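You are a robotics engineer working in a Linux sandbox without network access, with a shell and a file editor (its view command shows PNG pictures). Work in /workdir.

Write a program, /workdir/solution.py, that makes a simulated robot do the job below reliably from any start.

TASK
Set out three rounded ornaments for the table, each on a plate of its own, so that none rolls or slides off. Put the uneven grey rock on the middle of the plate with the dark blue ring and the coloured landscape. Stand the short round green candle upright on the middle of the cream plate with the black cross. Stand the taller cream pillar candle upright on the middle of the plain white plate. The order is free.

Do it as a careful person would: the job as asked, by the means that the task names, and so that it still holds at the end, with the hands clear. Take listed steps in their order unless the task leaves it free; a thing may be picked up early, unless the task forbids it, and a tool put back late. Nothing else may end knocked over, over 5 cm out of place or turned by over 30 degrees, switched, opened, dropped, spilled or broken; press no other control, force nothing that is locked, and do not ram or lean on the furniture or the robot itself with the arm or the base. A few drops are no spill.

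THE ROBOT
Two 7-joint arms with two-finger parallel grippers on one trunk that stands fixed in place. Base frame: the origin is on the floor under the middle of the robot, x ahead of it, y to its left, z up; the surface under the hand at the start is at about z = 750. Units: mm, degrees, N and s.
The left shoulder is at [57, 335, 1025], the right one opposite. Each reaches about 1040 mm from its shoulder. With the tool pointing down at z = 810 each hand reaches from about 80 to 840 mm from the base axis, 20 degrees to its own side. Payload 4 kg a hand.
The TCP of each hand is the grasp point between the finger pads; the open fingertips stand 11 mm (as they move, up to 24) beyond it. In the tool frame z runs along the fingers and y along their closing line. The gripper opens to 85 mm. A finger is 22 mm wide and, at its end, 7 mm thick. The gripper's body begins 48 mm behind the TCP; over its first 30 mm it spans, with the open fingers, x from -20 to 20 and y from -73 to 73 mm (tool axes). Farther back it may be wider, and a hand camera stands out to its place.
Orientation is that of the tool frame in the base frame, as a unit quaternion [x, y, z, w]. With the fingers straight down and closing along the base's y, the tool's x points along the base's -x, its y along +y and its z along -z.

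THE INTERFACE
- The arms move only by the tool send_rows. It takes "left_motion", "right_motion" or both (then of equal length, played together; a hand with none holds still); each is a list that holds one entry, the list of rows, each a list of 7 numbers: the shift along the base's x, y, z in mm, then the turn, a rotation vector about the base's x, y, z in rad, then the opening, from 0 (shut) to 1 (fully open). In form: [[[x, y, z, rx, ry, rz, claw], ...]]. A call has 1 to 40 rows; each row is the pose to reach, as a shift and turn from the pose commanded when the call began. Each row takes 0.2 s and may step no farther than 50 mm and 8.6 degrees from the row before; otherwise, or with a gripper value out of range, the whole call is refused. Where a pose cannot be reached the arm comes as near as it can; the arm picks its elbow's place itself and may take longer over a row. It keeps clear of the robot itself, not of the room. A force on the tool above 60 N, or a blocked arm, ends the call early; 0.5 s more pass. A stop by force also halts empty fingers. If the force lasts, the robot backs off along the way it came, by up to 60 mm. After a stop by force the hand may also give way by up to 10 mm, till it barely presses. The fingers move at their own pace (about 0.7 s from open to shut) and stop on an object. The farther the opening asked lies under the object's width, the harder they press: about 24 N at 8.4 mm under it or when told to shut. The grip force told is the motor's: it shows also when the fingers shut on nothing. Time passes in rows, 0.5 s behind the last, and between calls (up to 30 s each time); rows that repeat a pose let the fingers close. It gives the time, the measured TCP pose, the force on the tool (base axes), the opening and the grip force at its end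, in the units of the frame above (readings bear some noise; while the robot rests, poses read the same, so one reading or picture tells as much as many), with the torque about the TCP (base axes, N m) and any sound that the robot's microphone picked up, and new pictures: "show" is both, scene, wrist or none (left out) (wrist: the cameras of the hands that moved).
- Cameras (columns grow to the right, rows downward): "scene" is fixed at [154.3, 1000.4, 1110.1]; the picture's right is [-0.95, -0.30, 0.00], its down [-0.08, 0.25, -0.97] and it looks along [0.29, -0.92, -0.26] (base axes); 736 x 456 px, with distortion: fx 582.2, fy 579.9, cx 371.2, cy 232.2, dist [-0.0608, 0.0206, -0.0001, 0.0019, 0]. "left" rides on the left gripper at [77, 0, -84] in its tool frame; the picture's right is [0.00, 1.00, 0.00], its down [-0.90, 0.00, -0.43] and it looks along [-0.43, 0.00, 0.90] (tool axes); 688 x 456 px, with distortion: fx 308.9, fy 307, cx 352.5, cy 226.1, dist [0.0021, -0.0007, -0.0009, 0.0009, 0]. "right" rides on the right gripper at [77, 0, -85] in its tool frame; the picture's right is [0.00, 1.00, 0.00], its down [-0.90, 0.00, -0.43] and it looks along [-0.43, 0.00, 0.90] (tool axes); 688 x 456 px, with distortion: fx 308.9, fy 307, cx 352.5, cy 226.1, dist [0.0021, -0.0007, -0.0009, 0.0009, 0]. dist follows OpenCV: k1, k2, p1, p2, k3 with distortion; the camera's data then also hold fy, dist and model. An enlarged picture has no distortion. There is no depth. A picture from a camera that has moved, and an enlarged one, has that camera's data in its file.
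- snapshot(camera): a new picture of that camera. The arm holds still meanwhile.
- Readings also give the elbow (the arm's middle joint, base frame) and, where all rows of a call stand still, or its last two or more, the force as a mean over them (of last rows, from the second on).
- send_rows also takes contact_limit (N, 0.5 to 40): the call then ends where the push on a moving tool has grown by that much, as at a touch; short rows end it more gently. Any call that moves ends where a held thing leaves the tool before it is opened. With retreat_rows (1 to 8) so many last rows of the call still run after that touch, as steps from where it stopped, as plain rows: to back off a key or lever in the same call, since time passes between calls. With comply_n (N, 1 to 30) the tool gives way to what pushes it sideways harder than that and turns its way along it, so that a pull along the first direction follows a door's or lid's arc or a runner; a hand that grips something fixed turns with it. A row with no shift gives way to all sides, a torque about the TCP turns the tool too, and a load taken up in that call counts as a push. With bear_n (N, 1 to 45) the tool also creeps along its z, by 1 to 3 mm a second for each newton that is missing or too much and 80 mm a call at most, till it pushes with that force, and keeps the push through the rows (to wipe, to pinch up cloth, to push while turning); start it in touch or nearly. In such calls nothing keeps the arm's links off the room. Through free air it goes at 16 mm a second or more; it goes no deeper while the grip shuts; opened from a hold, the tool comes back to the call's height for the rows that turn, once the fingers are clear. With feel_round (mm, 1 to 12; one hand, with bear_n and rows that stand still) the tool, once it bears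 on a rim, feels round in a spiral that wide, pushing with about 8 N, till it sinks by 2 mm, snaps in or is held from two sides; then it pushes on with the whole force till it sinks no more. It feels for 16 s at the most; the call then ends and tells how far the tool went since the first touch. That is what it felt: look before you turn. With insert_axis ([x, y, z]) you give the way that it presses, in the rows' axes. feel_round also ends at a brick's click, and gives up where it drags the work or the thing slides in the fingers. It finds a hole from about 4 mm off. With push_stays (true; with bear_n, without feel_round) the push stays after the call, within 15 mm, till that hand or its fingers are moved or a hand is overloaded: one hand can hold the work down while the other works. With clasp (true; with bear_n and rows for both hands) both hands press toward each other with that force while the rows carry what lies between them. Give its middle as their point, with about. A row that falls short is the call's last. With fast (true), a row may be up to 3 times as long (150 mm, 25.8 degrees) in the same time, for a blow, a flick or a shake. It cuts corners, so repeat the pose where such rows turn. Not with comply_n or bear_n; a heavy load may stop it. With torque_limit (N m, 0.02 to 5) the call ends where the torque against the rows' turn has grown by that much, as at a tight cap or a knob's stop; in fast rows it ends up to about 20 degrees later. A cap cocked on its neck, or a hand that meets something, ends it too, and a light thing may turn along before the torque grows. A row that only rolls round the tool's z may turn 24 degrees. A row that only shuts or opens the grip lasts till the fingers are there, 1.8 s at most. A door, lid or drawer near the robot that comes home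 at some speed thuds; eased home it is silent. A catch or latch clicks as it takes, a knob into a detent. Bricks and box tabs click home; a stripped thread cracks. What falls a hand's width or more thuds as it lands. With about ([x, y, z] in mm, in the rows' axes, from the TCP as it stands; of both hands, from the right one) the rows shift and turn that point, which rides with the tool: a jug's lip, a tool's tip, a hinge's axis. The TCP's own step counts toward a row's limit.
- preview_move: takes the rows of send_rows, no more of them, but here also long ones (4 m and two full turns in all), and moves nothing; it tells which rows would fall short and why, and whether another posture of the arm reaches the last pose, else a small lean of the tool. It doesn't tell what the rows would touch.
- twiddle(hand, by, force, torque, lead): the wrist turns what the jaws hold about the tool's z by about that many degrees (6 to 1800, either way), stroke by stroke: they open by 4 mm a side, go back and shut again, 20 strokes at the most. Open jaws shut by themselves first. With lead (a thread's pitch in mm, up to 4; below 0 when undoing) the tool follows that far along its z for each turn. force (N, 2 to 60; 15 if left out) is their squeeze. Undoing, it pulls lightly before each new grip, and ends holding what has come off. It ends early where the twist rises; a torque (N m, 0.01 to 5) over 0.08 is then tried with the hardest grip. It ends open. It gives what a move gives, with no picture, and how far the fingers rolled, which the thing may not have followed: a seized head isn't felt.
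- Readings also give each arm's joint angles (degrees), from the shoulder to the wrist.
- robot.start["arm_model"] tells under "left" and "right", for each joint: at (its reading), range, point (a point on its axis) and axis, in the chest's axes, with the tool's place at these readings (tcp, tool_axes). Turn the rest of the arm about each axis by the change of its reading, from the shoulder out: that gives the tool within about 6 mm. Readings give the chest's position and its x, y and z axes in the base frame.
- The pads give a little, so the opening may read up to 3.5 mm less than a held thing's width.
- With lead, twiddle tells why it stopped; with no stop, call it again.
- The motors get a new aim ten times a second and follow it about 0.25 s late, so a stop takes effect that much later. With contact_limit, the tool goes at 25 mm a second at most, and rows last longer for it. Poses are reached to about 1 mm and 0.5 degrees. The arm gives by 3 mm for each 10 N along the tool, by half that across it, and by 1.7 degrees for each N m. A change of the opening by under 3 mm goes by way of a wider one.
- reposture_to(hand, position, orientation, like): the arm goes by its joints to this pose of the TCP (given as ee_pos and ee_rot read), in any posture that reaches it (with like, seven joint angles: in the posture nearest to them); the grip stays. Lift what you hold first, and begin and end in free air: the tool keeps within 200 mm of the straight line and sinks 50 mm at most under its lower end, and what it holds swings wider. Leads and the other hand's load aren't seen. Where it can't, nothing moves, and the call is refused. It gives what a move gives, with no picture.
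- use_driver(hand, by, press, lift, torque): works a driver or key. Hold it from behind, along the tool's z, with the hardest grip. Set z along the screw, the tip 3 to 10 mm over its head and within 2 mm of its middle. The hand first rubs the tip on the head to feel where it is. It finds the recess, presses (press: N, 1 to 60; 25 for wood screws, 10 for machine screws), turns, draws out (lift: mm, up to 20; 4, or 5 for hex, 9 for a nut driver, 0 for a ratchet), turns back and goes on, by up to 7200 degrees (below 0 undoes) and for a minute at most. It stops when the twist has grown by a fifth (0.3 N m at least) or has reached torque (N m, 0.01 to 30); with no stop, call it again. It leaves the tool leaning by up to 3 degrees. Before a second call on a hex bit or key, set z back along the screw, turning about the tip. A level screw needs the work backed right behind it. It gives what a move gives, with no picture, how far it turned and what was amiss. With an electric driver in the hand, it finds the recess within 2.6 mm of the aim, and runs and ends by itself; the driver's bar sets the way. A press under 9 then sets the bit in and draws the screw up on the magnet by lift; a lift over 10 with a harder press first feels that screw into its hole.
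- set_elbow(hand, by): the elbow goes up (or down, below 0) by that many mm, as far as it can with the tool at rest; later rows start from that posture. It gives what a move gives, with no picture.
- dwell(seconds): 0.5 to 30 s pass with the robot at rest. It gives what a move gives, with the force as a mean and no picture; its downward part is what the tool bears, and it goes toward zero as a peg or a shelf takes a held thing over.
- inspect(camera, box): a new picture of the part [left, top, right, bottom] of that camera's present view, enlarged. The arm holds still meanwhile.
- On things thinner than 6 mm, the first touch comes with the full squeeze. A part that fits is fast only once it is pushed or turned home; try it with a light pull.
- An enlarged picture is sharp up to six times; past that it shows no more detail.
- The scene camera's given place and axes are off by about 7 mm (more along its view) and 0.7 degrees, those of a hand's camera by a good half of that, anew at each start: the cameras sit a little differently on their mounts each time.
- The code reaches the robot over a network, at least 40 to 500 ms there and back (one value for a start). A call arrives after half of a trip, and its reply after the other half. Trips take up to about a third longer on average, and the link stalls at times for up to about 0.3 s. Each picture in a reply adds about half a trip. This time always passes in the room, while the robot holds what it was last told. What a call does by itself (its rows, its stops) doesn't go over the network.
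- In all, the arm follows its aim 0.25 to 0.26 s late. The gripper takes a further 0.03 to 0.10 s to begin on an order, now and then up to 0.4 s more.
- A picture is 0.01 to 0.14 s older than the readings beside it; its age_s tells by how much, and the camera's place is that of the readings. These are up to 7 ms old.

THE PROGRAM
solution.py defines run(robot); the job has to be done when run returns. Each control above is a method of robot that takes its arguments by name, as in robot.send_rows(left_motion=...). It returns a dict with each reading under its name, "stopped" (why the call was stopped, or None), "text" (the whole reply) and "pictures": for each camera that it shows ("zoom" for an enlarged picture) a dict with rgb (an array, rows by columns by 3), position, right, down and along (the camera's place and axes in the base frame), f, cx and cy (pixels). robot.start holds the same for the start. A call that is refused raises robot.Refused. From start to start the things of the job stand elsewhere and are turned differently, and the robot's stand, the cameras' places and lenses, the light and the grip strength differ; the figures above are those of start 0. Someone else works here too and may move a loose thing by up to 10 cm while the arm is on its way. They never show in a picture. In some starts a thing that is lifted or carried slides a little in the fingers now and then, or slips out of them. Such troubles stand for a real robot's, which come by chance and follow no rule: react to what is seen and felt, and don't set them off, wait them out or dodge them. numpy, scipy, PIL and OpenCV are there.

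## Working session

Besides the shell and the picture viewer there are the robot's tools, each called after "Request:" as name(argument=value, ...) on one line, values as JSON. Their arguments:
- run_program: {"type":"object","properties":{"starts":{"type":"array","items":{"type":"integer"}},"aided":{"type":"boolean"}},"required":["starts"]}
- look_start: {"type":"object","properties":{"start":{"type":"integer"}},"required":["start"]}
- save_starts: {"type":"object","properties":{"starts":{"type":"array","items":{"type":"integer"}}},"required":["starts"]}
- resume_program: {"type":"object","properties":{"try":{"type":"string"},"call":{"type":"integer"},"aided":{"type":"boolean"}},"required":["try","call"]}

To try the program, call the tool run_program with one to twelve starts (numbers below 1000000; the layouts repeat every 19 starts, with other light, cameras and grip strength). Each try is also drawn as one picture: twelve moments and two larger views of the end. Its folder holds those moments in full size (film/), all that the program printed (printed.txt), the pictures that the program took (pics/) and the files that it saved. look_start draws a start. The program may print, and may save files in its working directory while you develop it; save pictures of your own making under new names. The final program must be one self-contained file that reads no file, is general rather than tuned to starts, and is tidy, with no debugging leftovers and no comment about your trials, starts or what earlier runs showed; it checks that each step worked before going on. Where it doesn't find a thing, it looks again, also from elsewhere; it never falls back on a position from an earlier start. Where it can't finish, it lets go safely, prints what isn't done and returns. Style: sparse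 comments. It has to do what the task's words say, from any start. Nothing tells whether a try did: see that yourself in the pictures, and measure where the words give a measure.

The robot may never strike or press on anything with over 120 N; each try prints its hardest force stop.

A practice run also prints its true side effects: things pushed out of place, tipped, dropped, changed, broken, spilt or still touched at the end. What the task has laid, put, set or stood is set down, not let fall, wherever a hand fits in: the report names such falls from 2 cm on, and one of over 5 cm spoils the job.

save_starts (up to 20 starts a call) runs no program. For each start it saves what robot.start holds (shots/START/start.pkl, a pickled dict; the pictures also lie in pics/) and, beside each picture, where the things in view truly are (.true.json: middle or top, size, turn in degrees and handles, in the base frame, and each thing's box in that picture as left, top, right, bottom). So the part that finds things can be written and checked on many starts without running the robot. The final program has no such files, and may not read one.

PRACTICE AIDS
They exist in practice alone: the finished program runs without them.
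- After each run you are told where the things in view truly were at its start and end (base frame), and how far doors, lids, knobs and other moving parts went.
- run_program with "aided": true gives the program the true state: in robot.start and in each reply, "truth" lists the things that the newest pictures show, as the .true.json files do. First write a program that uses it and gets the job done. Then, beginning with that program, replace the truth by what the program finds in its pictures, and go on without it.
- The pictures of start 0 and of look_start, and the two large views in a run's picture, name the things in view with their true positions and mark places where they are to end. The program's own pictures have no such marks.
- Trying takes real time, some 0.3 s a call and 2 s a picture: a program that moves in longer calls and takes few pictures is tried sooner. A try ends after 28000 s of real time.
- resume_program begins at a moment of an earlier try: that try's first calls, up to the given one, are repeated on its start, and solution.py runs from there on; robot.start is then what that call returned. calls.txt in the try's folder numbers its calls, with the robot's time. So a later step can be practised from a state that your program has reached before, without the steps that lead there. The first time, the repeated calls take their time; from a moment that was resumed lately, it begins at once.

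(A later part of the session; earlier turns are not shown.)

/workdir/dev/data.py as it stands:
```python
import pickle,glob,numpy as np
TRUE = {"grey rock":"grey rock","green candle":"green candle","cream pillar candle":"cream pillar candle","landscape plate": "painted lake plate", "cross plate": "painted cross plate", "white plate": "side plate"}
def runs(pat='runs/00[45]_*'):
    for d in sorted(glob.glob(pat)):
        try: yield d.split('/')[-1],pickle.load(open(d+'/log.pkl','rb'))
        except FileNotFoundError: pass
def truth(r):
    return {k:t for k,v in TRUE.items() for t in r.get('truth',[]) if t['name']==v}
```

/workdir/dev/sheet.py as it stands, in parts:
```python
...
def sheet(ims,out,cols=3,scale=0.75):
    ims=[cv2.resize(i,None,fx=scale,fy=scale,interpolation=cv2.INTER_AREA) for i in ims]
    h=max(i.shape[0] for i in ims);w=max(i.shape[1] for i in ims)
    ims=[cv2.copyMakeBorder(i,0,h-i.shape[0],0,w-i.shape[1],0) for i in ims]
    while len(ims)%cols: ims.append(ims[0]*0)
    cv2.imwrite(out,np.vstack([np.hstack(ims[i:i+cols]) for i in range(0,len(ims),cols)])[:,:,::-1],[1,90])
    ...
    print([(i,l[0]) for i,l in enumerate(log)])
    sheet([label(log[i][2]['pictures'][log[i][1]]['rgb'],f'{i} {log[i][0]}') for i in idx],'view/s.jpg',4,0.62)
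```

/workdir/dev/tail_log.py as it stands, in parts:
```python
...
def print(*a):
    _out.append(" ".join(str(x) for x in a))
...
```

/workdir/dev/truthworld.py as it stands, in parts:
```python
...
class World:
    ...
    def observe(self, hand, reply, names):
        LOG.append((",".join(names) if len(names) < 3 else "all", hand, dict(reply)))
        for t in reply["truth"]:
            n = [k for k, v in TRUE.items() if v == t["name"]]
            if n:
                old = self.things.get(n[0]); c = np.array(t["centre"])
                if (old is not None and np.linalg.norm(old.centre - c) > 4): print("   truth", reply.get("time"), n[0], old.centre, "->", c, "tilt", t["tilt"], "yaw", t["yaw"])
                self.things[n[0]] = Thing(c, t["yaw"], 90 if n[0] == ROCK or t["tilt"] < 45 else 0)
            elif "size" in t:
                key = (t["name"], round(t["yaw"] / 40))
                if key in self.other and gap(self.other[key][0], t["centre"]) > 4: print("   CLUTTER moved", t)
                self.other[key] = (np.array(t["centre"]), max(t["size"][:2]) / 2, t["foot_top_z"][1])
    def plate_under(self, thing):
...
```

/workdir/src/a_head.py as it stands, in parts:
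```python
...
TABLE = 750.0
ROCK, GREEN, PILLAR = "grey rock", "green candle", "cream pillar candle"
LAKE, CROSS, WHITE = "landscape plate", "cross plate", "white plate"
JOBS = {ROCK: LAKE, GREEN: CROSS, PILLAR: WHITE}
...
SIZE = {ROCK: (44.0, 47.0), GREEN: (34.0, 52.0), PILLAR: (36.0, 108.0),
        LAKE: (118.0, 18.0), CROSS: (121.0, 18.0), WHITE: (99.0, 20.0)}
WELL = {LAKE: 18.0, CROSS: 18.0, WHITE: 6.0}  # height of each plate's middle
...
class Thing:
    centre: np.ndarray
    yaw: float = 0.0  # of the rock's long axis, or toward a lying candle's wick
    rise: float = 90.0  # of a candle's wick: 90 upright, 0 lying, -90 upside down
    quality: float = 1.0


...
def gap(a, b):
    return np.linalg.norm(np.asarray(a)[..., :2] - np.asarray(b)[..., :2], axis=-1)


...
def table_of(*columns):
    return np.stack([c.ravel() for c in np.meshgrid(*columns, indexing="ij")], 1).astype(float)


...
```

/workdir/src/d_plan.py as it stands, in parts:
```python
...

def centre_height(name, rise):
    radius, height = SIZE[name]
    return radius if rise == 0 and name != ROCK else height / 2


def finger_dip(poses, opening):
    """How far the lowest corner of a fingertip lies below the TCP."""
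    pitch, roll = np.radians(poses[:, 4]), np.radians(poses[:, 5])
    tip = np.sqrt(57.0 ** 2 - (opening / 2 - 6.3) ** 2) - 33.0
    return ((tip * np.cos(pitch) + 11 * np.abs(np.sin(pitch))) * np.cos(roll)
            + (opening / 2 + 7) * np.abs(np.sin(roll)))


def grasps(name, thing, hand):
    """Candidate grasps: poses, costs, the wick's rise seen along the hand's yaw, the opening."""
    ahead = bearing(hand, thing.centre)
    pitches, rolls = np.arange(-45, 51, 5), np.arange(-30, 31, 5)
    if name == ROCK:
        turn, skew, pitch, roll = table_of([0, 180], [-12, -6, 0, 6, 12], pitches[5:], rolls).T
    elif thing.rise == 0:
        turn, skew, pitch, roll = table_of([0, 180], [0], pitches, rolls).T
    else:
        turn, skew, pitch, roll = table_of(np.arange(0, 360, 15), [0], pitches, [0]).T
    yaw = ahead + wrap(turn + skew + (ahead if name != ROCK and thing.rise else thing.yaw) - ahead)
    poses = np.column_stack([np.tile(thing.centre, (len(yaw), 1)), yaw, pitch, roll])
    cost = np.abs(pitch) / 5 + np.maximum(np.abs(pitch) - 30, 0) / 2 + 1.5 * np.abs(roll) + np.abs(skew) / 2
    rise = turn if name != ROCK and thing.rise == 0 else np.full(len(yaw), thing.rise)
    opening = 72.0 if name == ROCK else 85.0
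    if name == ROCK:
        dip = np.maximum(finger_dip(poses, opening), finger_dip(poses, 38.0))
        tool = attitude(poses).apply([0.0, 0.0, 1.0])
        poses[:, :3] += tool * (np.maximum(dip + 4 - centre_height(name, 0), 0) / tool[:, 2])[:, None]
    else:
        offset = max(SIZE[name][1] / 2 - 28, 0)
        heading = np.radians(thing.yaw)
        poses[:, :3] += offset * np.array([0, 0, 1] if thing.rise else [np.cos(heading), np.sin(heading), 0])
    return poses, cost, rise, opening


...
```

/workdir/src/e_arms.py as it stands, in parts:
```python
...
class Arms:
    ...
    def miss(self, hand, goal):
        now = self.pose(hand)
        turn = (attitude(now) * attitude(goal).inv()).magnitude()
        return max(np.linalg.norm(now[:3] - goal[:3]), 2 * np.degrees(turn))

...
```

View /workdir/view/s.jpg

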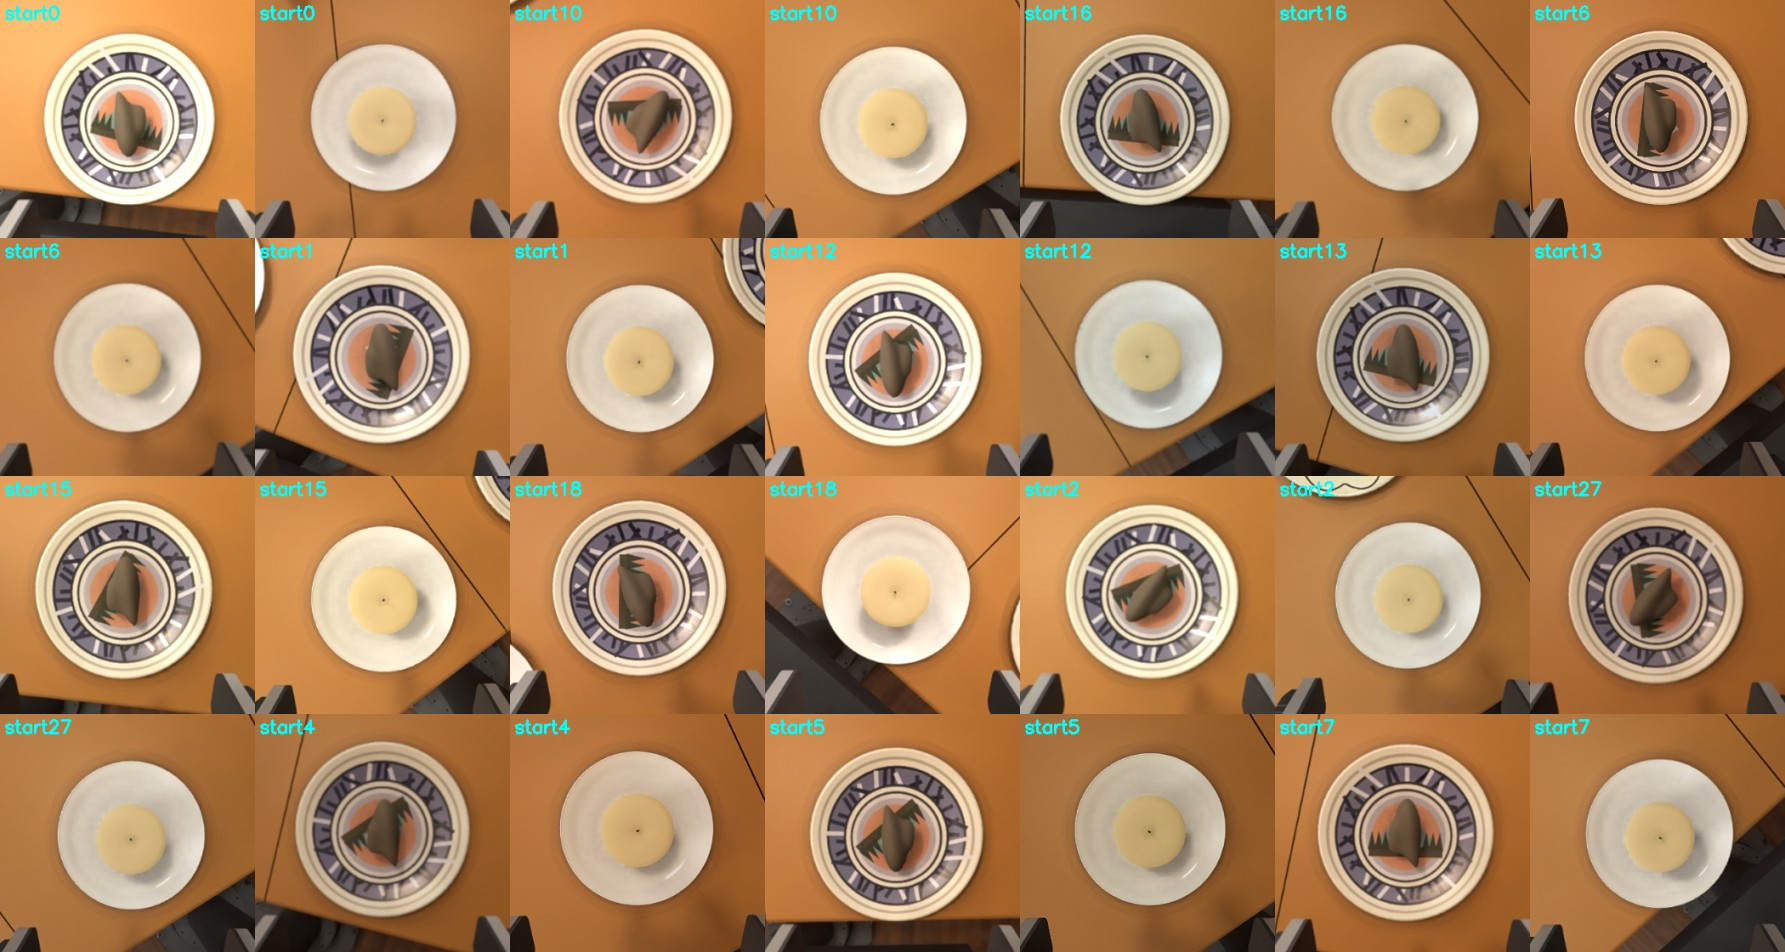

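```bash
cd /workdir; cat > src/b_view.py <<'E'
class View:
    """A hand camera's picture with its geometry; mount corrects the camera's given place and axes."""

    def __init__(self, picture):
        self.rgb = np.asarray(picture["rgb"], np.uint8)
        self.given = np.array(picture["position"], float)
        self.given_axes = np.array([picture[k] for k in ("right", "down", "along")], float)
        self.focal = np.array([picture["f"], picture.get("fy", picture["f"])])
        self.middle = np.array([picture["cx"], picture["cy"]])
        lens = np.array([[self.focal[0], 0, self.middle[0]], [0, self.focal[1], self.middle[1]], [0, 0, 1]])
        maps = cv2.initUndistortRectifyMap(lens, np.array(picture.get("dist", np.zeros(5)), float), None, lens,
                                           self.rgb.shape[1::-1], cv2.CV_32FC1)
        self.rgb = cv2.remap(self.rgb, *maps, cv2.INTER_LINEAR, borderMode=cv2.BORDER_REPLICATE)
        self.set_mount(np.zeros(6))

    def set_mount(self, mount):
        self.eye = self.given + mount[:3] @ self.given_axes
        self.axes = Rot.from_rotvec(mount[3:], degrees=True).as_matrix() @ self.given_axes

    def project(self, points):
        local = (points - self.eye) @ self.axes.T
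        return local[..., :2] / np.maximum(local[..., 2:], 1e-3) * self.focal + self.middle

    def rays(self, pixels):
        return (pixels - self.middle) / self.focal @ self.axes[:2] + self.axes[2]

    def onto(self, pixels, height):
        rays = self.rays(pixels)
        return self.eye + rays * (height - self.eye[2]) / np.minimum(rays[..., 2:], -1e-3)
E
cat > dev/colours.py <<'E'
import sys;sys.path.insert(0,'dev')
exec(open('src/a_head.py').read());exec(open('src/b_view.py').read())
from data import *
rng=np.random.default_rng(0)
S={}
def add(k,v,px,tab):
    px=px[(px[:,0]>0)&(px[:,0]<687)&(px[:,1]>0)&(px[:,1]<255)]
    if len(px): 
        c=v.rgb[px[:,1].round().astype(int),px[:,0].round().astype(int)]
        S.setdefault(k,[]).append(np.c_[c,np.tile(tab,(len(c),1))])
def ring(c,r0,r1,z,n=40):
    a=rng.uniform(0,6.28,n);r=rng.uniform(r0,r1,n);return np.c_[c[0]+r*np.cos(a),c[1]+r*np.sin(a),np.full(n,z)]
for n,log in runs():
    for tag,h,r in log:
        if 'plate' in tag: continue
        v=View(r['pictures'][h]);T=truth(r)
        f=v.rgb[:260:4,::4].reshape(-1,3).astype(float)+4
        m=(f[:,0]>1.25*f[:,1])&(f[:,1]>1.25*f[:,2])&(f[:,0]>90)
        if m.sum()<100: continue
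        tab=np.median(f[m],0)-4
        for k,t in T.items():
            c=np.array(t['centre']);top=t['foot_top_z'][1]
            if k in(GREEN,PILLAR):
                add(k+' top',v,v.project(ring(c,8,27,top)),tab)
                p=ring(c,SIZE[k][0],SIZE[k][0],0,80);p[:,2]=rng.uniform(t['foot_top_z'][0]+5,top-5,80)
                e=v.eye-p;nn=(p-c)[:,:2]/SIZE[k][0];p=p[(e[:,:2]*nn).sum(1)/np.linalg.norm(e,axis=1)>0.25]
                add(k+' side',v,v.project(p),tab)
            if k==ROCK: add(k,v,v.project(ring(c,0,14,c[2])),tab)
            if k==WHITE and gap(c,T.get(PILLAR,{'centre':[0,0]})['centre'])>170: add(k,v,v.project(ring(c,0,90,765)),tab)
            if k==CROSS: add(k,v,v.project(ring(c,75,92,768)),tab)
            if k==LAKE: add(k+' rim',v,v.project(ring(c,101,110,768)),tab); add(k+' ring',v,v.project(ring(c,70,88,768)),tab)
            if k in (CROSS,ROCK,GREEN) and c[2]<780: add('table',v,v.project(ring(c,SIZE[k][0]+15,SIZE[k][0]+25,750)),tab)
np.set_printoptions(precision=2,suppress=True)
W=420;sheet=[]
for k,s in S.items():
    s=np.vstack(s).astype(float)+4
    L=np.log(s);a=L[:,0]-L[:,1];b=L[:,1]-L[:,2];l=L[:,1]-L[:,4]
    print(k,len(s),'a',np.percentile(a,[2,10,50,90,98]),'b',np.percentile(b,[2,10,50,90,98]),'l',np.percentile(l,[2,10,50,90,98]))
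    if k=='table': print(' med a',np.percentile(L[:,3]-L[:,4],[0,10,50,90,100]),'b',np.percentile(L[:,4]-L[:,5],[0,10,50,90,100]),'G',np.percentile(s[:,4],[0,10,50,90,100]))
cols={'table':(255,140,0),PILLAR+' top':(255,255,0),PILLAR+' side':(255,0,255),ROCK:(255,0,0),WHITE:(255,255,255),CROSS:(0,255,255),GREEN+' top':(0,255,0),GREEN+' side':(0,140,0),LAKE+' ring':(80,80,255)}
im=np.zeros((600,1500,3),np.uint8)
for k,c in cols.items():
    s=np.vstack(S[k]).astype(float)+4;s=s[rng.permutation(len(s))[:2500]]
    L=np.log(s);a=L[:,0]-L[:,1];b=L[:,1]-L[:,2];l=L[:,1]-L[:,4]
    for x,y,z in zip(a,b,l):
        cv2.circle(im,(int(350+x*500),int(480-y*380)),0,c[::-1]);cv2.circle(im,(int(1100+x*500),int(230-z*220)),0,c[::-1])
for x in np.arange(-.6,.71,.2):
    for o in(350,1100): cv2.putText(im,f'{x:.1f}',(int(o+x*500)-10,595),0,.4,(200,200,200))
for y in np.arange(-.2,1.3,.2): cv2.putText(im,f'{y:.1f}',(0,int(480-y*380)),0,.4,(200,200,200))
for y in np.arange(-1.6,1.1,.4): cv2.putText(im,f'{y:.1f}',(750,int(230-y*220)),0,.4,(200,200,200))
cv2.imwrite('view/c.png',im)
E
python3 dev/colours.py
```

```text
green candle top 3432 a [-0.4  -0.34 -0.26 -0.2  -0.04] b [0.41 0.49 0.54 0.62 0.72] l [-0.47 -0.19 -0.02  0.06  0.12]
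green candle side 1072 a [-0.39 -0.34 -0.18  0.37  0.48] b [0.53 0.63 0.76 0.88 0.98] l [-1.14 -0.96 -0.67 -0.3  -0.13]
table 8472 a [-0.23  0.34  0.41  0.47  0.51] b [0.41 0.51 0.61 0.76 0.83] l [-0.36 -0.16  0.    0.11  0.18]
 med a [0.3  0.38 0.42 0.47 0.51] b [0.54 0.59 0.64 0.72 0.82] G [ 94. 107. 124. 148. 191.]
white plate 1895 a [-0.01  0.    0.05  0.09  0.11] b [0.   0.04 0.09 0.12 0.13] l [0.41 0.5  0.59 0.69 0.73]
grey rock 3005 a [0.15 0.17 0.22 0.28 0.32] b [0.23 0.25 0.3  0.37 0.41] l [-0.92 -0.75 -0.5  -0.28 -0.2 ]
landscape plate rim 1640 a [0.   0.04 0.1  0.15 0.17] b [-0.07  0.11  0.17  0.22  0.25] l [-0.7   0.22  0.46  0.64  0.74]
landscape plate ring 1745 a [0.04 0.06 0.11 0.17 0.23] b [-0.19 -0.11 -0.03  0.14  0.17] l [-1.2  -0.85 -0.14  0.45  0.61]
cross plate 2813 a [-0.    0.    0.07  0.13  0.15] b [0.   0.05 0.19 0.24 0.27] l [0.31 0.48 0.61 0.73 0.77]
cream pillar candle side 236 a [0.09 0.12 0.18 0.39 0.5 ] b [0.28 0.31 0.36 0.56 0.69] l [-0.7  -0.37  0.23  0.38  0.44]
cream pillar candle top 2145 a [0.09 0.11 0.15 0.19 0.2 ] b [0.3  0.32 0.36 0.39 0.42] l [0.15 0.32 0.43 0.48 0.51]
```

View /workdir/view/c.png

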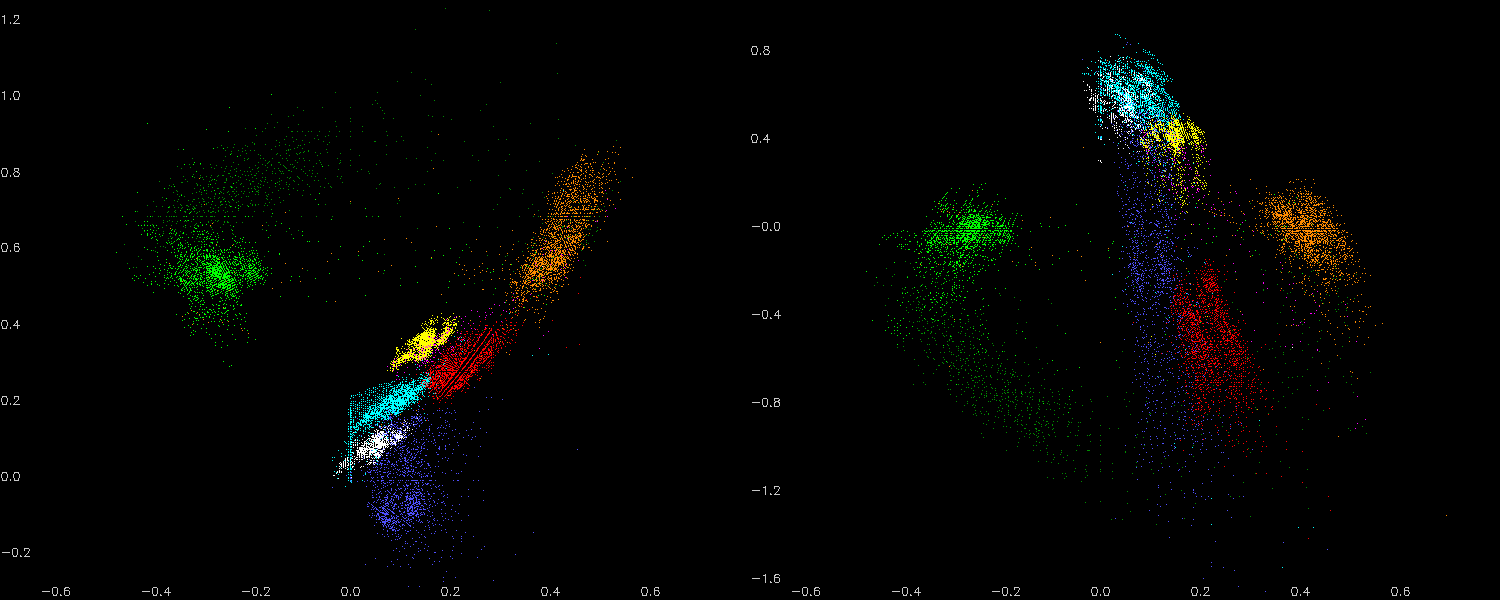

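```bash
cd /workdir; cat > src/b_view.py <<'E'
def ramp(value, zero, one):
    return np.clip((value - zero) / (one - zero), 0, 1)


def circle(count):
    angle = np.arange(count) * 2 * np.pi / count
    return np.column_stack([np.cos(angle), np.sin(angle), 0 * angle])


def centre_height(name, rise):
    radius, height = SIZE[name]
    return radius if rise == 0 else height / 2


def axes_of(thing):
    return Rot.from_euler("ZY", [thing.yaw, 90 - thing.rise], degrees=True)


def model(name, thing):
    """Points whose hull is the thing's outline."""
    radius, height = SIZE[name]
    if name == ROCK:
        points = np.concatenate([circle(24) * np.cos(a) + [0, 0, np.sin(a)] for a in np.linspace(-1.2, 1.2, 7)])
        points *= [42, 20, 22]
    elif name in WELL:
        points = circle(72) * [radius + OVAL.get(name, 0), radius - OVAL.get(name, 0), 0] + [0, 0, height / 2 - 2]
    else:
        bevel = BEVEL[name]
        points = np.concatenate([circle(36) * r + [0, 0, end * z] for end in (-1, 1)
                                 for r, z in [(radius - bevel, height / 2), (radius, height / 2 - 2 * bevel)]])
    return thing.centre + axes_of(thing).apply(points)


class View:
    """A hand camera's picture: its geometry, what the fingers leave free, and its colour cues."""

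    def __init__(self, picture, opening, mount=np.zeros(6)):
        rgb = np.asarray(picture["rgb"], np.float32)
        self.given = np.array(picture["position"], float)
        self.given_axes = np.array([picture[k] for k in ("right", "down", "along")], float)
        self.focal = np.array([picture["f"], picture.get("fy", picture["f"])])
        self.middle = np.array([picture["cx"], picture["cy"]])
        self.set_mount(mount)
        lens = np.array([[self.focal[0], 0, self.middle[0]], [0, self.focal[1], self.middle[1]], [0, 0, 1]])
        dist = np.array(picture.get("dist", np.zeros(5)), float)
        maps = cv2.initUndistortRectifyMap(lens, dist, None, lens, rgb.shape[1::-1], cv2.CV_32FC1)
        rgb = cv2.remap(rgb, *maps, cv2.INTER_LINEAR, borderMode=cv2.BORDER_REPLICATE)

        rows, columns = np.indices(rgb.shape[:2])
        aside = np.abs(columns - self.middle[0]) / self.focal[0] - opening / 238
        below = (rows - self.middle[1]) / self.focal[1]
        between = (aside < -0.06) & (below < 0.56)
        self.free = (between | (below < 0.07 + 0.38 * np.maximum(aside - 0.15, 0))).astype(np.float32)
        self.read_colours(rgb)

    def read_colours(self, rgb):
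        """Logarithmic colour ratios, taken against the bare table so that exposure and cast drop out."""
        r, g, b = np.log(cv2.GaussianBlur(rgb, (0, 0), 0.7) + 4).transpose(2, 0, 1)
        red, yellow = r - g, g - b
        wood = (red > 0.2) & (yellow > 0.38) & (r > 4.7) & (self.free > 0)
        usual = [np.median(c[wood]) if wood.sum() > 500 else d for c, d in [(red, 0.42), (g, 4.85), (b, 4.2)]]
        red = red - 0.7 * (usual[0] - 0.42)
        self.light = light = g - usual[1]
        green = ramp(yellow - 2 * red, 0.15, 0.85)
        pale = ramp(b - usual[2], 0.1, 1.1)
        self.table = ramp(red, 0.12, 0.2) * ramp(red + 0.35 * light, 0.17, 0.27) * ramp(light, -0.9, -0.6)
        self.cue = {
            LAKE: pale, CROSS: pale, WHITE: pale, GREEN: green,
            PILLAR: ramp(yellow, 0.15, 0.31) * ramp(red, 0.38, 0.2) * ramp(light, -0.5, 0) * (1 - green),
            ROCK: (ramp(light, 0.1, -0.2) * ramp(yellow + 0.2 * light, 0.45, 0.3) * ramp(yellow, 0.08, 0.2)
                   * ramp(red, 0.04, 0.13) * ramp(red + 0.15 * light, 0.33, 0.23))}

    def set_mount(self, mount):
        self.eye = self.given + mount[:3] @ self.given_axes
        self.axes = Rot.from_rotvec(mount[3:], degrees=True).as_matrix() @ self.given_axes

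    def project(self, points):
        local = (points - self.eye) @ self.axes.T
        return local[..., :2] / np.maximum(local[..., 2:], 1e-3) * self.focal + self.middle

    def onto(self, pixels, height):
        rays = (pixels - self.middle) / self.focal @ self.axes[:2] + self.axes[2]
        return self.eye + rays * (height - self.eye[2]) / np.minimum(rays[..., 2:], -1e-3)

    @staticmethod
    def read(image, pixels):
        pixels = np.clip(pixels, -9, 2000).astype(np.float32)
        flat = pixels.reshape(-1, pixels.shape[-2], 2)
        return cv2.remap(image, flat, None, cv2.INTER_LINEAR).reshape(pixels.shape[:-1])

    def sample(self, image, points):
        """The image's values at those of the points that are in plain sight."""
        pixels = self.project(points)
        return self.read(image, pixels)[self.read(self.free, pixels) > 0.99]

    def silhouette(self, points, margin):
        mask = np.zeros(self.free.shape, np.uint8)
        hull = cv2.convexHull(np.clip(self.project(points), -3000, 3000).astype(np.int32))
        cv2.fillConvexPoly(mask, hull, 1)
        return cv2.polylines(mask, [hull], True, 1, 2 * margin) > 0

    def outline(self, points):
        """Evenly spaced points of the silhouette's edge, and its outward normals in the picture."""
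        pixels = self.project(points)
        loop = cv2.convexHull(pixels.astype(np.float32), returnPoints=False)[:, 0]
        loop = np.append(loop, loop[0])
        length = np.append(0, np.cumsum(np.linalg.norm(np.diff(pixels[loop], axis=0), axis=1)))
        marks = np.arange(72) * length[-1] / 72
        edge = np.column_stack([np.interp(marks, length, points[loop, k]) for k in range(3)])
        pixels = self.project(edge)
        normals = (np.roll(pixels, -1, 0) - np.roll(pixels, 1, 0))[:, ::-1] * [1, -1]
        return edge, normals / np.maximum(np.linalg.norm(normals, axis=1, keepdims=True), 1e-6)


E
cat > src/c_find.py <<'E'
def candidates(view, name, height, near):
    """Pixels where the cue stands out from its surroundings at about the thing's size."""
    xs, ys = np.arange(*AREA[0], 4), np.arange(*AREA[1], 4)
    grid = table_of(xs, ys, [height]).reshape(len(xs), len(ys), 3)
    pixels = view.project(grid)
    free = view.read(view.free, pixels)
    cue = view.read(view.cue[name], pixels) * free
    radius = SIZE[name][0]
    inner = (radius - 22, radius - 6) if name in WELL else (0, 17 if name == ROCK else 26)
    span = np.arange(-((radius + 24) // 4), (radius + 24) // 4 + 1) * 4
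    distance = np.hypot(*np.meshgrid(span, span))
    means = []
    for low, high in (inner, (radius + 7, radius + 22)):
        kernel = ((distance >= low) & (distance <= high)).astype(np.float32)
        total, seen = (cv2.filter2D(m, -1, kernel / kernel.sum(), borderType=cv2.BORDER_CONSTANT) for m in (cue, free))
        means.append(np.where(seen > 0.3, total / np.maximum(seen, 0.3), np.nan))
    score = np.nan_to_num(means[0] - means[1])
    if near is not None:
        score[gap(view.onto(pixels, near[2]), near) > NEARBY] = 0
    found = []
    while len(found) < 4 and score.max() > 0.2:
        best = np.unravel_index(score.argmax(), score.shape)
        found.append(pixels[best])
        score[gap(grid, grid[best]) < radius + 15] = 0
    return found


def contrast(view, name, thing, band, shifts):
    """The cue's drop across the outline for each shift of the thing, and where that is in sight."""
    edge, normals = view.outline(model(name, thing))
    pixels = view.project(edge + shifts[:, None])
    step = max(band * view.focal[0] / np.linalg.norm(thing.centre - view.eye), 2.0) * normals
    seen = view.read(view.free, pixels + step) * view.read(view.free, pixels - step) > 0.99
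    drop = sum(view.read(view.cue[name], pixels - k * step) - view.read(view.cue[name], pixels + k * step)
               for k in (0.35, 0.65, 1.0)) / 3
    return drop * seen, seen


def fit(view, name, thing, turns):
    """Slides and turns the thing's outline onto the edge in the picture, coarsely and then finely."""
    slack = 6.0 if name == ROCK else 0.0
    for step, count, band, yaws in [(4, 6, 8, range(0, 180, 15)), (1.5, 3, 4, range(-10, 11, 5)), (0.4, 4, 2, (-2, 0, 2))]:
        shifts = step * table_of(range(-count, count + 1), range(-count, count + 1), [0])
        options = []
        for yaw in yaws if turns else [0]:
            turned = replace(thing, yaw=thing.yaw + yaw)
            drop, seen = contrast(view, name, turned, max(band, slack), shifts)
            score = drop.sum(1) / (np.maximum(seen.sum(1), 20) + 10)
            options.append((score.max(), replace(turned, centre=thing.centre + shifts[score.argmax()])))
        thing = max(options, key=lambda o: o[0])[1]
    drop, seen = contrast(view, name, thing, max(3.5, slack), np.zeros((1, 3)))
    return replace(thing, match=ramp(drop, 0.05, 0.3).sum() / max(seen.sum(), 1), sight=seen.mean())


def rings(thing, radii, height):
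    return np.concatenate([circle(48) * r for r in radii]) + [*thing.centre[:2], height]


def looks_right(view, name, thing):
    """Whether the inside of a fitted outline is what the thing shows there."""
    if name in WELL:
        rim = thing.centre[2] + SIZE[name][1] / 2
        band = view.sample(view.cue[name], rings(thing, (70, 76, 82), rim))
        edge = view.sample(view.cue[name], rings(thing, (SIZE[name][0] - 9,), rim))
        if len(band) < 30 or len(edge) < 10:
            return False
        patterned = np.mean(band < np.median(edge) - 0.2) > 0.3
        return patterned == (name == LAKE)
    points = model(name, thing)
    if name == PILLAR and thing.rise:
        inside = rings(thing, (12, 20, 27), points[:, 2].max())
    else:
        inside = thing.centre + np.concatenate([(points - thing.centre) * k for k in (0.3, 0.6)])
    values = view.sample(view.cue[name], inside)
    return len(values) > len(inside) / 2 and values.mean() > 0.75


def find(view, name, floor_at, near=None):
    """Every good fit of the thing in the picture, the best first."""
    found = []
    for pixel in candidates(view, name, TABLE + 0.8 * SIZE[name][1], near):
        for rise in (90, 0) if name in BEVEL else (90,):
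            lift = centre_height(name, rise)
            centre = view.onto(pixel, TABLE + lift * (1.5 if rise else 1))
            floor = TABLE if name in WELL else floor_at(centre)
            centre = view.onto(pixel, floor + lift * (1.5 if rise else 1))
            centre[2] = floor + lift
            thing = fit(view, name, Thing(centre, 0.0, rise), name in (ROCK, CROSS) or rise == 0)
            if thing.sight > 0.35 and thing.match > MATCH[name] and looks_right(view, name, thing):
                found.append(thing)
    return sorted(found, key=lambda t: -t.match - 0.05 * bool(t.rise))


E
python3 - <<'E'
s=open('src/a_head.py').read()
s=s.replace("""    quality: float = 1.0
""","""    match: float = 1.0  # share of the visible outline that the picture bears out
    sight: float = 1.0  # share of the outline that was in sight
""")
s=s.replace("""
SIDE =""","""OVAL = {CROSS: 5.5}
BEVEL = {GREEN: 3.0, PILLAR: 0.5}
MATCH = {ROCK: 0.4, GREEN: 0.4, PILLAR: 0.4, LAKE: 0.4, CROSS: 0.4, WHITE: 0.4}
AREA = (140, 1150), (-800, 800)
NEARBY = 170.0

SIDE =""")
open('src/a_head.py','w').write(s)
s=open('src/d_plan.py').read()
a=s.index('def centre_height');b=s.index('def finger_dip')
s=s[:a]+s[b:]
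s=s.replace("centre_height(name, 0)","centre_height(name, 90)")
open('src/d_plan.py','w').write(s)
E
cat > dev/evalfind.py <<'E'
import sys,time;sys.path.insert(0,'dev')
for f in ['a_head','b_view','c_find']: exec(open(f'src/{f}.py').read())
from data import *
from multiprocessing import Pool
cv2.setNumThreads(1)
def opening(log,i):
    tag=log[i][0]
    return {ROCK:72,LAKE:40,CROSS:68,WHITE:72}.get(tag,85)
def mkview(log,i):
    tag,h,r=log[i];T=truth(r)
    v=View(r['pictures'][h],opening(log,i))
    if tag in WELL:
        o=[k for k in JOBS if JOBS[k]==tag][0]
        if o in T:
            p=model(o,Thing(np.array(T[o]['centre']),T[o]['yaw']))
            v.free[v.silhouette(np.vstack([p,p-[0,0,20]]),15)]=0
    return v,T
def one(a):
    n,log=a;out=[]
    for i,(tag,h,r) in enumerate(log):
        v,T=mkview(log,i)
        def floor_at(c):
            for p in WELL:
                if p in T and gap(c,T[p]['centre'])<SIZE[p][0]: return TABLE+WELL[p]
            return TABLE
        for name in (SIZE if tag=='all' else [tag]):
            f=find(v,name,floor_at)
            t=T.get(name);sight=0
            if t:
                th=Thing(np.array(t['centre']),t['yaw'],0 if name in BEVEL and t['tilt']>45 else 90)
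                sight=contrast(v,name,th,3,np.zeros((1,3)))[1].mean()
            out.append(dict(run=n,i=i,tag=tag,name=name,found=[(x.centre,x.yaw,x.rise,x.match,x.sight) for x in f],t=t,sight=sight,dist=t and np.linalg.norm(v.eye-t['centre'])))
    return out
if __name__=='__main__':
    t=time.time()
    with Pool(2) as p: res=sum(p.map(one,list(runs(*sys.argv[1:]))),[])
    pickle.dump(res,open('dev/res.pkl','wb'));print('s',time.time()-t)
    np.set_printoptions(precision=2,suppress=True,linewidth=200)
    for name in SIZE:
        R=[r for r in res if r['name']==name];good=[];bad=[];miss=[];alt=[]
        for r in R:
            ok=False
            for k,f in enumerate(r['found']):
                e=gap(f[0],r['t']['centre']) if r['t'] else 999
                lying=bool(r['t']) and name in BEVEL and r['t']['tilt']>45
                if e<22 and (f[2]==0)==lying: 
                    if not ok: good.append((e,f[3],f[4],abs((f[1]-r['t']['yaw']+90)%180-90)))
                    ok=True
                elif e<40 and k>0: alt.append(f[3]-r['found'][0][3])
                else: bad.append((r['run'][4:],r['i'],k,int(e),int(f[2]),round(float(f[3]),2),round(float(f[4]),2)))
            if not ok and r['sight']>0.6: miss.append((r['run'][4:],r['i'],round(float(r['sight']),2)))
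        g=np.array(good)
        print(name,len(g),'err',np.percentile(g[:,0],[50,90,100]),'match',np.percentile(g[:,1],[0,2,10,50]),'yaw',np.percentile(g[:,3],[50,90,100]) if name in(ROCK,CROSS) else '', 'alt',np.percentile(alt,[50,90,100]) if alt else '')
        print('  miss',len(miss),miss[:6]);print('  bad',len(bad),sorted(bad,key=lambda b:-b[5])[:6])
E
python3 dev/evalfind.py
```

```text
s 50.358887910842896
grey rock 94 err [ 5.49 13.23 18.76] match [0.64 0.7  0.77 0.83] yaw [13. 17. 46.] alt 
  miss 0 []
  bad 68 [('start7', 11, 0, 390, 90, 0.99, 0.39), ('start15', 3, 0, 409, 90, 0.97, 0.56), ('start6', 3, 0, 692, 90, 0.94, 0.6), ('start27', 3, 0, 618, 90, 0.94, 0.61), ('start4', 3, 0, 538, 90, 0.91, 0.62), ('start12', 5, 0, 484, 90, 0.9, 0.65)]
green candle 98 err [ 4.57  8.7  16.4 ] match [0.48 0.49 0.54 0.72] yaw  alt [-0.21 -0.02  0.05]
  miss 1 [('start2', 13, 0.64)]
  bad 141 [('start16', 0, 0, 478, 0, 0.91, 0.47), ('start1', 4, 1, 602, 0, 0.91, 0.6), ('start0', 4, 0, 803, 0, 0.9, 0.64), ('start0', 4, 1, 803, 0, 0.9, 0.64), ('start7', 4, 1, 627, 0, 0.9, 0.56), ('start1', 4, 2, 602, 0, 0.89, 0.6)]
cream pillar candle 69 err [ 3.98  7.59 10.45] match [0.47 0.47 0.58 1.  ] yaw  alt [-0.21 -0.06  0.02]
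  miss 0 []
  bad 23 [('start18', 5, 0, 1258, 0, 0.7, 0.42), ('start5', 5, 0, 1177, 0, 0.63, 0.43), ('start4', 0, 1, 80, 0, 0.6, 0.51), ('start15', 20, 0, 24, 0, 0.59, 0.58), ('start2', 21, 0, 27, 0, 0.58, 0.58), ('start10', 20, 0, 36, 0, 0.57, 0.57)]
landscape plate 79 err [ 4.52  8.01 10.77] match [0.52 0.53 0.73 1.  ] yaw  alt 
  miss 0 []
  bad 4 [('start13', 1, 1, 478, 90, 0.55, 0.38), ('start18', 1, 1, 350, 90, 0.52, 0.36), ('start7', 1, 1, 405, 90, 0.44, 0.42), ('start0', 1, 1, 374, 90, 0.42, 0.42)]
cross plate 114 err [ 4.97  8.62 16.44] match [0.62 0.76 0.86 1.  ] yaw [ 2.  12.7 19. ] alt 
  miss 0 []
  bad 46 [('start7', 3, 0, 434, 90, 0.93, 0.36), ('start0', 18, 0, 492, 90, 0.92, 0.44), ('start16', 1, 0, 366, 90, 0.76, 0.4), ('start7', 11, 0, 427, 90, 0.74, 0.39), ('start10', 18, 0, 468, 90, 0.66, 0.4), ('start1', 3, 1, 440, 90, 0.66, 0.49)]
white plate 103 err [ 4.53  8.56 12.92] match [0.44 0.47 0.6  1.  ] yaw  alt 
  miss 0 []
  bad 62 [('start18', 3, 1, 456, 90, 0.84, 0.36), ('start27', 2, 1, 367, 90, 0.82, 0.36), ('start10', 1, 0, 449, 90, 0.79, 0.4), ('start2', 24, 1, 241, 90, 0.79, 0.36), ('start16', 2, 1, 329, 90, 0.76, 0.4), ('start16', 12, 1, 331, 90, 0.74, 0.47)]
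```

```bash
cd /workdir; cat > src/c2_world.py <<'E'
def agreed(sightings):
    """The largest group of sightings (view, thing) that put the thing in the same place."""
    groups = [[s for s in sightings if gap(s[1].centre, t.centre) < 28 and s[1].rise == t.rise] for _, t in sightings]
    return max(groups, key=lambda g: sum(t.match * t.sight ** 2 for _, t in g), default=[])


def calibrate(groups):
    """Each camera's mount correction, such that its views of the same things agree."""
    marks = [(k, view, thing.centre[2], view.project(thing.centre), thing.sight ** 2)
             for k, group in enumerate(groups) for view, thing in group]

    def errors(x):
        mounts, places = dict(zip(SIDE, x[:12].reshape(2, 6))), x[12:].reshape(-1, 2)
        for view in {mark[1] for mark in marks}:
            view.set_mount(mounts[view.hand])
        misses = [weight * (view.onto(pixel, z)[:2] - places[k]) for k, view, z, pixel, weight in marks]
        return np.concatenate([*misses, x[:12] / np.tile(np.repeat([3.5, 0.35], 3), 2)])

    guess = np.concatenate([np.zeros(12)] + [group[0][1].centre[:2] for group in groups])
    return dict(zip(SIDE, least_squares(errors, guess, loss="soft_l1").x[:12].reshape(2, 6)))


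E
sed -i 's/def __init__(self, picture, opening, mount=np.zeros(6)):/def __init__(self, hand, picture, opening, mount):\n        self.hand = hand/' src/b_view.py
python3 - <<'E'
s=open('/workdir/dev/evalfind.py').read()
s=s.replace("'c_find']","'c_find','c2_world']")
s=s.replace("def mkview(log,i):","def mkview(log,i,M=None):").replace("View(r['pictures'][h],opening(log,i))","View(h,r['pictures'][h],opening(log,i),M[h] if M else np.zeros(6))")
s=s.replace("""    n,log=a;out=[]
""","""    n,log=a;out=[]
    V=[mkview(log,i)[0] for i in range(6)]
    G=[agreed([(v,t) for v in V for t in find(v,name,lambda c:TABLE)]) for name in SIZE if name!=ROCK]
    M=calibrate([g for g in G if len(g)>1])
    pickle.dump(M,open(f'runs/{n}/mount.pkl','wb'))
""").replace("v,T=mkview(log,i)\n","v,T=mkview(log,i,M)\n")
s=s.replace("out.append(dict(run=n,","out.append(dict(right=v.axes[0],M=M[h],run=n,")
s=s.replace("        print('  miss'","""        E=np.array([[np.dot(r['found'][0][0]-r['t']['centre'],r['right']*[1,1,0]),np.dot(r['found'][0][0]-r['t']['centre'],np.cross([0,0,1],r['right']))] for r in R if r['tag']==name and r['found'] and r['t'] and gap(r['found'][0][0],r['t']['centre'])<22])
        print('  close',len(E),'of',sum(r['tag']==name for r in R),'mean',E.mean(0),'sd',E.std(0),'max',abs(E).max(0))
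        print('  miss'""")
open('/workdir/dev/evalfind.py','w').write(s)
E
python3 dev/evalfind.py | grep -v "  bad"
cat > dev/showbad.py <<'E'
import sys;sys.path.insert(0,'dev')
from evalfind import *;from sheet import *
res=pickle.load(open('dev/res.pkl','rb'));L={}
ims=[]
mode=sys.argv[1];N=int(sys.argv[2])
for name in [k for k in SIZE if len(sys.argv)<4 or any(a in k for a in sys.argv[3:])]:
    B=[]
    for r in res:
        if r['name']!=name: continue
        hit=False
        for k,f in enumerate(r['found']):
            e=gap(f[0],r['t']['centre']) if r['t'] else 999
            lying=bool(r['t']) and name in BEVEL and r['t']['tilt']>45
            ok=e<22 and (f[2]==0)==lying;hit|=ok
            if mode=='bad' and not ok and not(e<40 and k>0): B.append((-f[3]*min(f[4]+.3,1),r,f,e))
            if mode=='weak' and ok and f[4]>.6: B.append((f[3],r,f,e))
            if mode=='far' and ok and f[4]>.6: B.append((-e,r,f,e))
        if mode=='miss' and not hit and r['sight']>.5: B.append((-r['sight'],r,(np.array(r['t']['centre']),r['t']['yaw'],0 if name in BEVEL and r['t']['tilt']>45 else 90,0,r['sight']),0))
    B.sort(key=lambda b:b[0]);seen=[]
    for _,r,f,e in B:
        if len(seen)>=N: break
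        if any(s[0]==r['run'] and gap(s[1],f[0])<30 for s in seen): continue
        seen.append((r['run'],f[0]))
        log=pickle.load(open(f"runs/{r['run']}/log.pkl",'rb'));h=log[r['i']][1]
        v,T=mkview(log,r['i'],{h:r['M']});im=log[r['i']][2]['pictures'][h]['rgb'].copy()
        cue=np.repeat((v.cue[name]*255*(.5+.5*v.free)).astype(np.uint8)[...,None],3,2)
        px=v.project(v.outline(model(name,Thing(f[0],f[1],f[2])))[0])
        for I in(im,cue):
            for p in px[::2]: cv2.circle(I,tuple(p.round().astype(int)),0,(255,0,255),-1)
        c=px.mean(0);s=int(np.ptp(px,axis=0).max()*.75+8)
        cr=[cv2.resize(cv2.getRectSubPix(I,(2*s,2*s),(float(c[0]),float(c[1]))),(140,140),interpolation=cv2.INTER_AREA if s>70 else cv2.INTER_LINEAR) for I in(im,cue)]
        o=np.hstack(cr);cv2.putText(o,f"{name[:5]} {r['run'][2:3]}.{r['run'][9:]}/{r['i']} m{f[3]:.2f} s{f[4]:.2f} e{e:.0f} r{f[2]:.0f}",(2,12),0,.42,(0,255,255));ims.append(o)
if ims: sheet(ims,'view/s.jpg',6,1.0)
print(len(ims))
E
python3 dev/showbad.py bad 6
```

```text
s 65.38910126686096
grey rock 95 err [ 3.19  7.19 16.  ] match [0.62 0.71 0.75 0.83] yaw [13. 16. 41.] alt 
  close 28 of 28 mean [-0.11 -1.39] sd [2.98 4.25] max [ 9.3  12.32]
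  miss 0 []
green candle 100 err [ 2.42  4.81 13.91] match [0.41 0.55 0.6  0.9 ] yaw  alt [-0.3  -0.02  0.03]
  close 21 of 36 mean [1.19 0.6 ] sd [1.8  1.46] max [4.2 2.5]
  miss 1 [('start2', 13, 0.65)]
cream pillar candle 68 err [ 1.62  3.78 10.25] match [0.49 0.53 0.59 1.  ] yaw  alt [-0.19 -0.06 -0.05]
  close 23 of 30 mean [ 5.23 -3.34] sd [6.18 7.89] max [17.56 18.27]
  miss 0 []
landscape plate 80 err [ 1.85  5.05 12.54] match [0.48 0.54 0.62 1.  ] yaw  alt 
  close 25 of 28 mean [0.86 1.29] sd [3.13 2.5 ] max [12.01  6.53]
  miss 0 []
cross plate 116 err [ 2.33  5.51 16.6 ] match [0.57 0.69 0.85 1.  ] yaw [ 2.5 12.  33. ] alt 
  close 30 of 30 mean [-0.16  1.67] sd [1.38 3.66] max [ 4.27 13.75]
  miss 0 []
white plate 105 err [2.18 4.29 7.22] match [0.46 0.55 0.66 1.  ] yaw  alt 
  close 28 of 28 mean [-0.26  1.14] sd [1.21 2.19] max [2.74 6.97]
  miss 0 []
34
```

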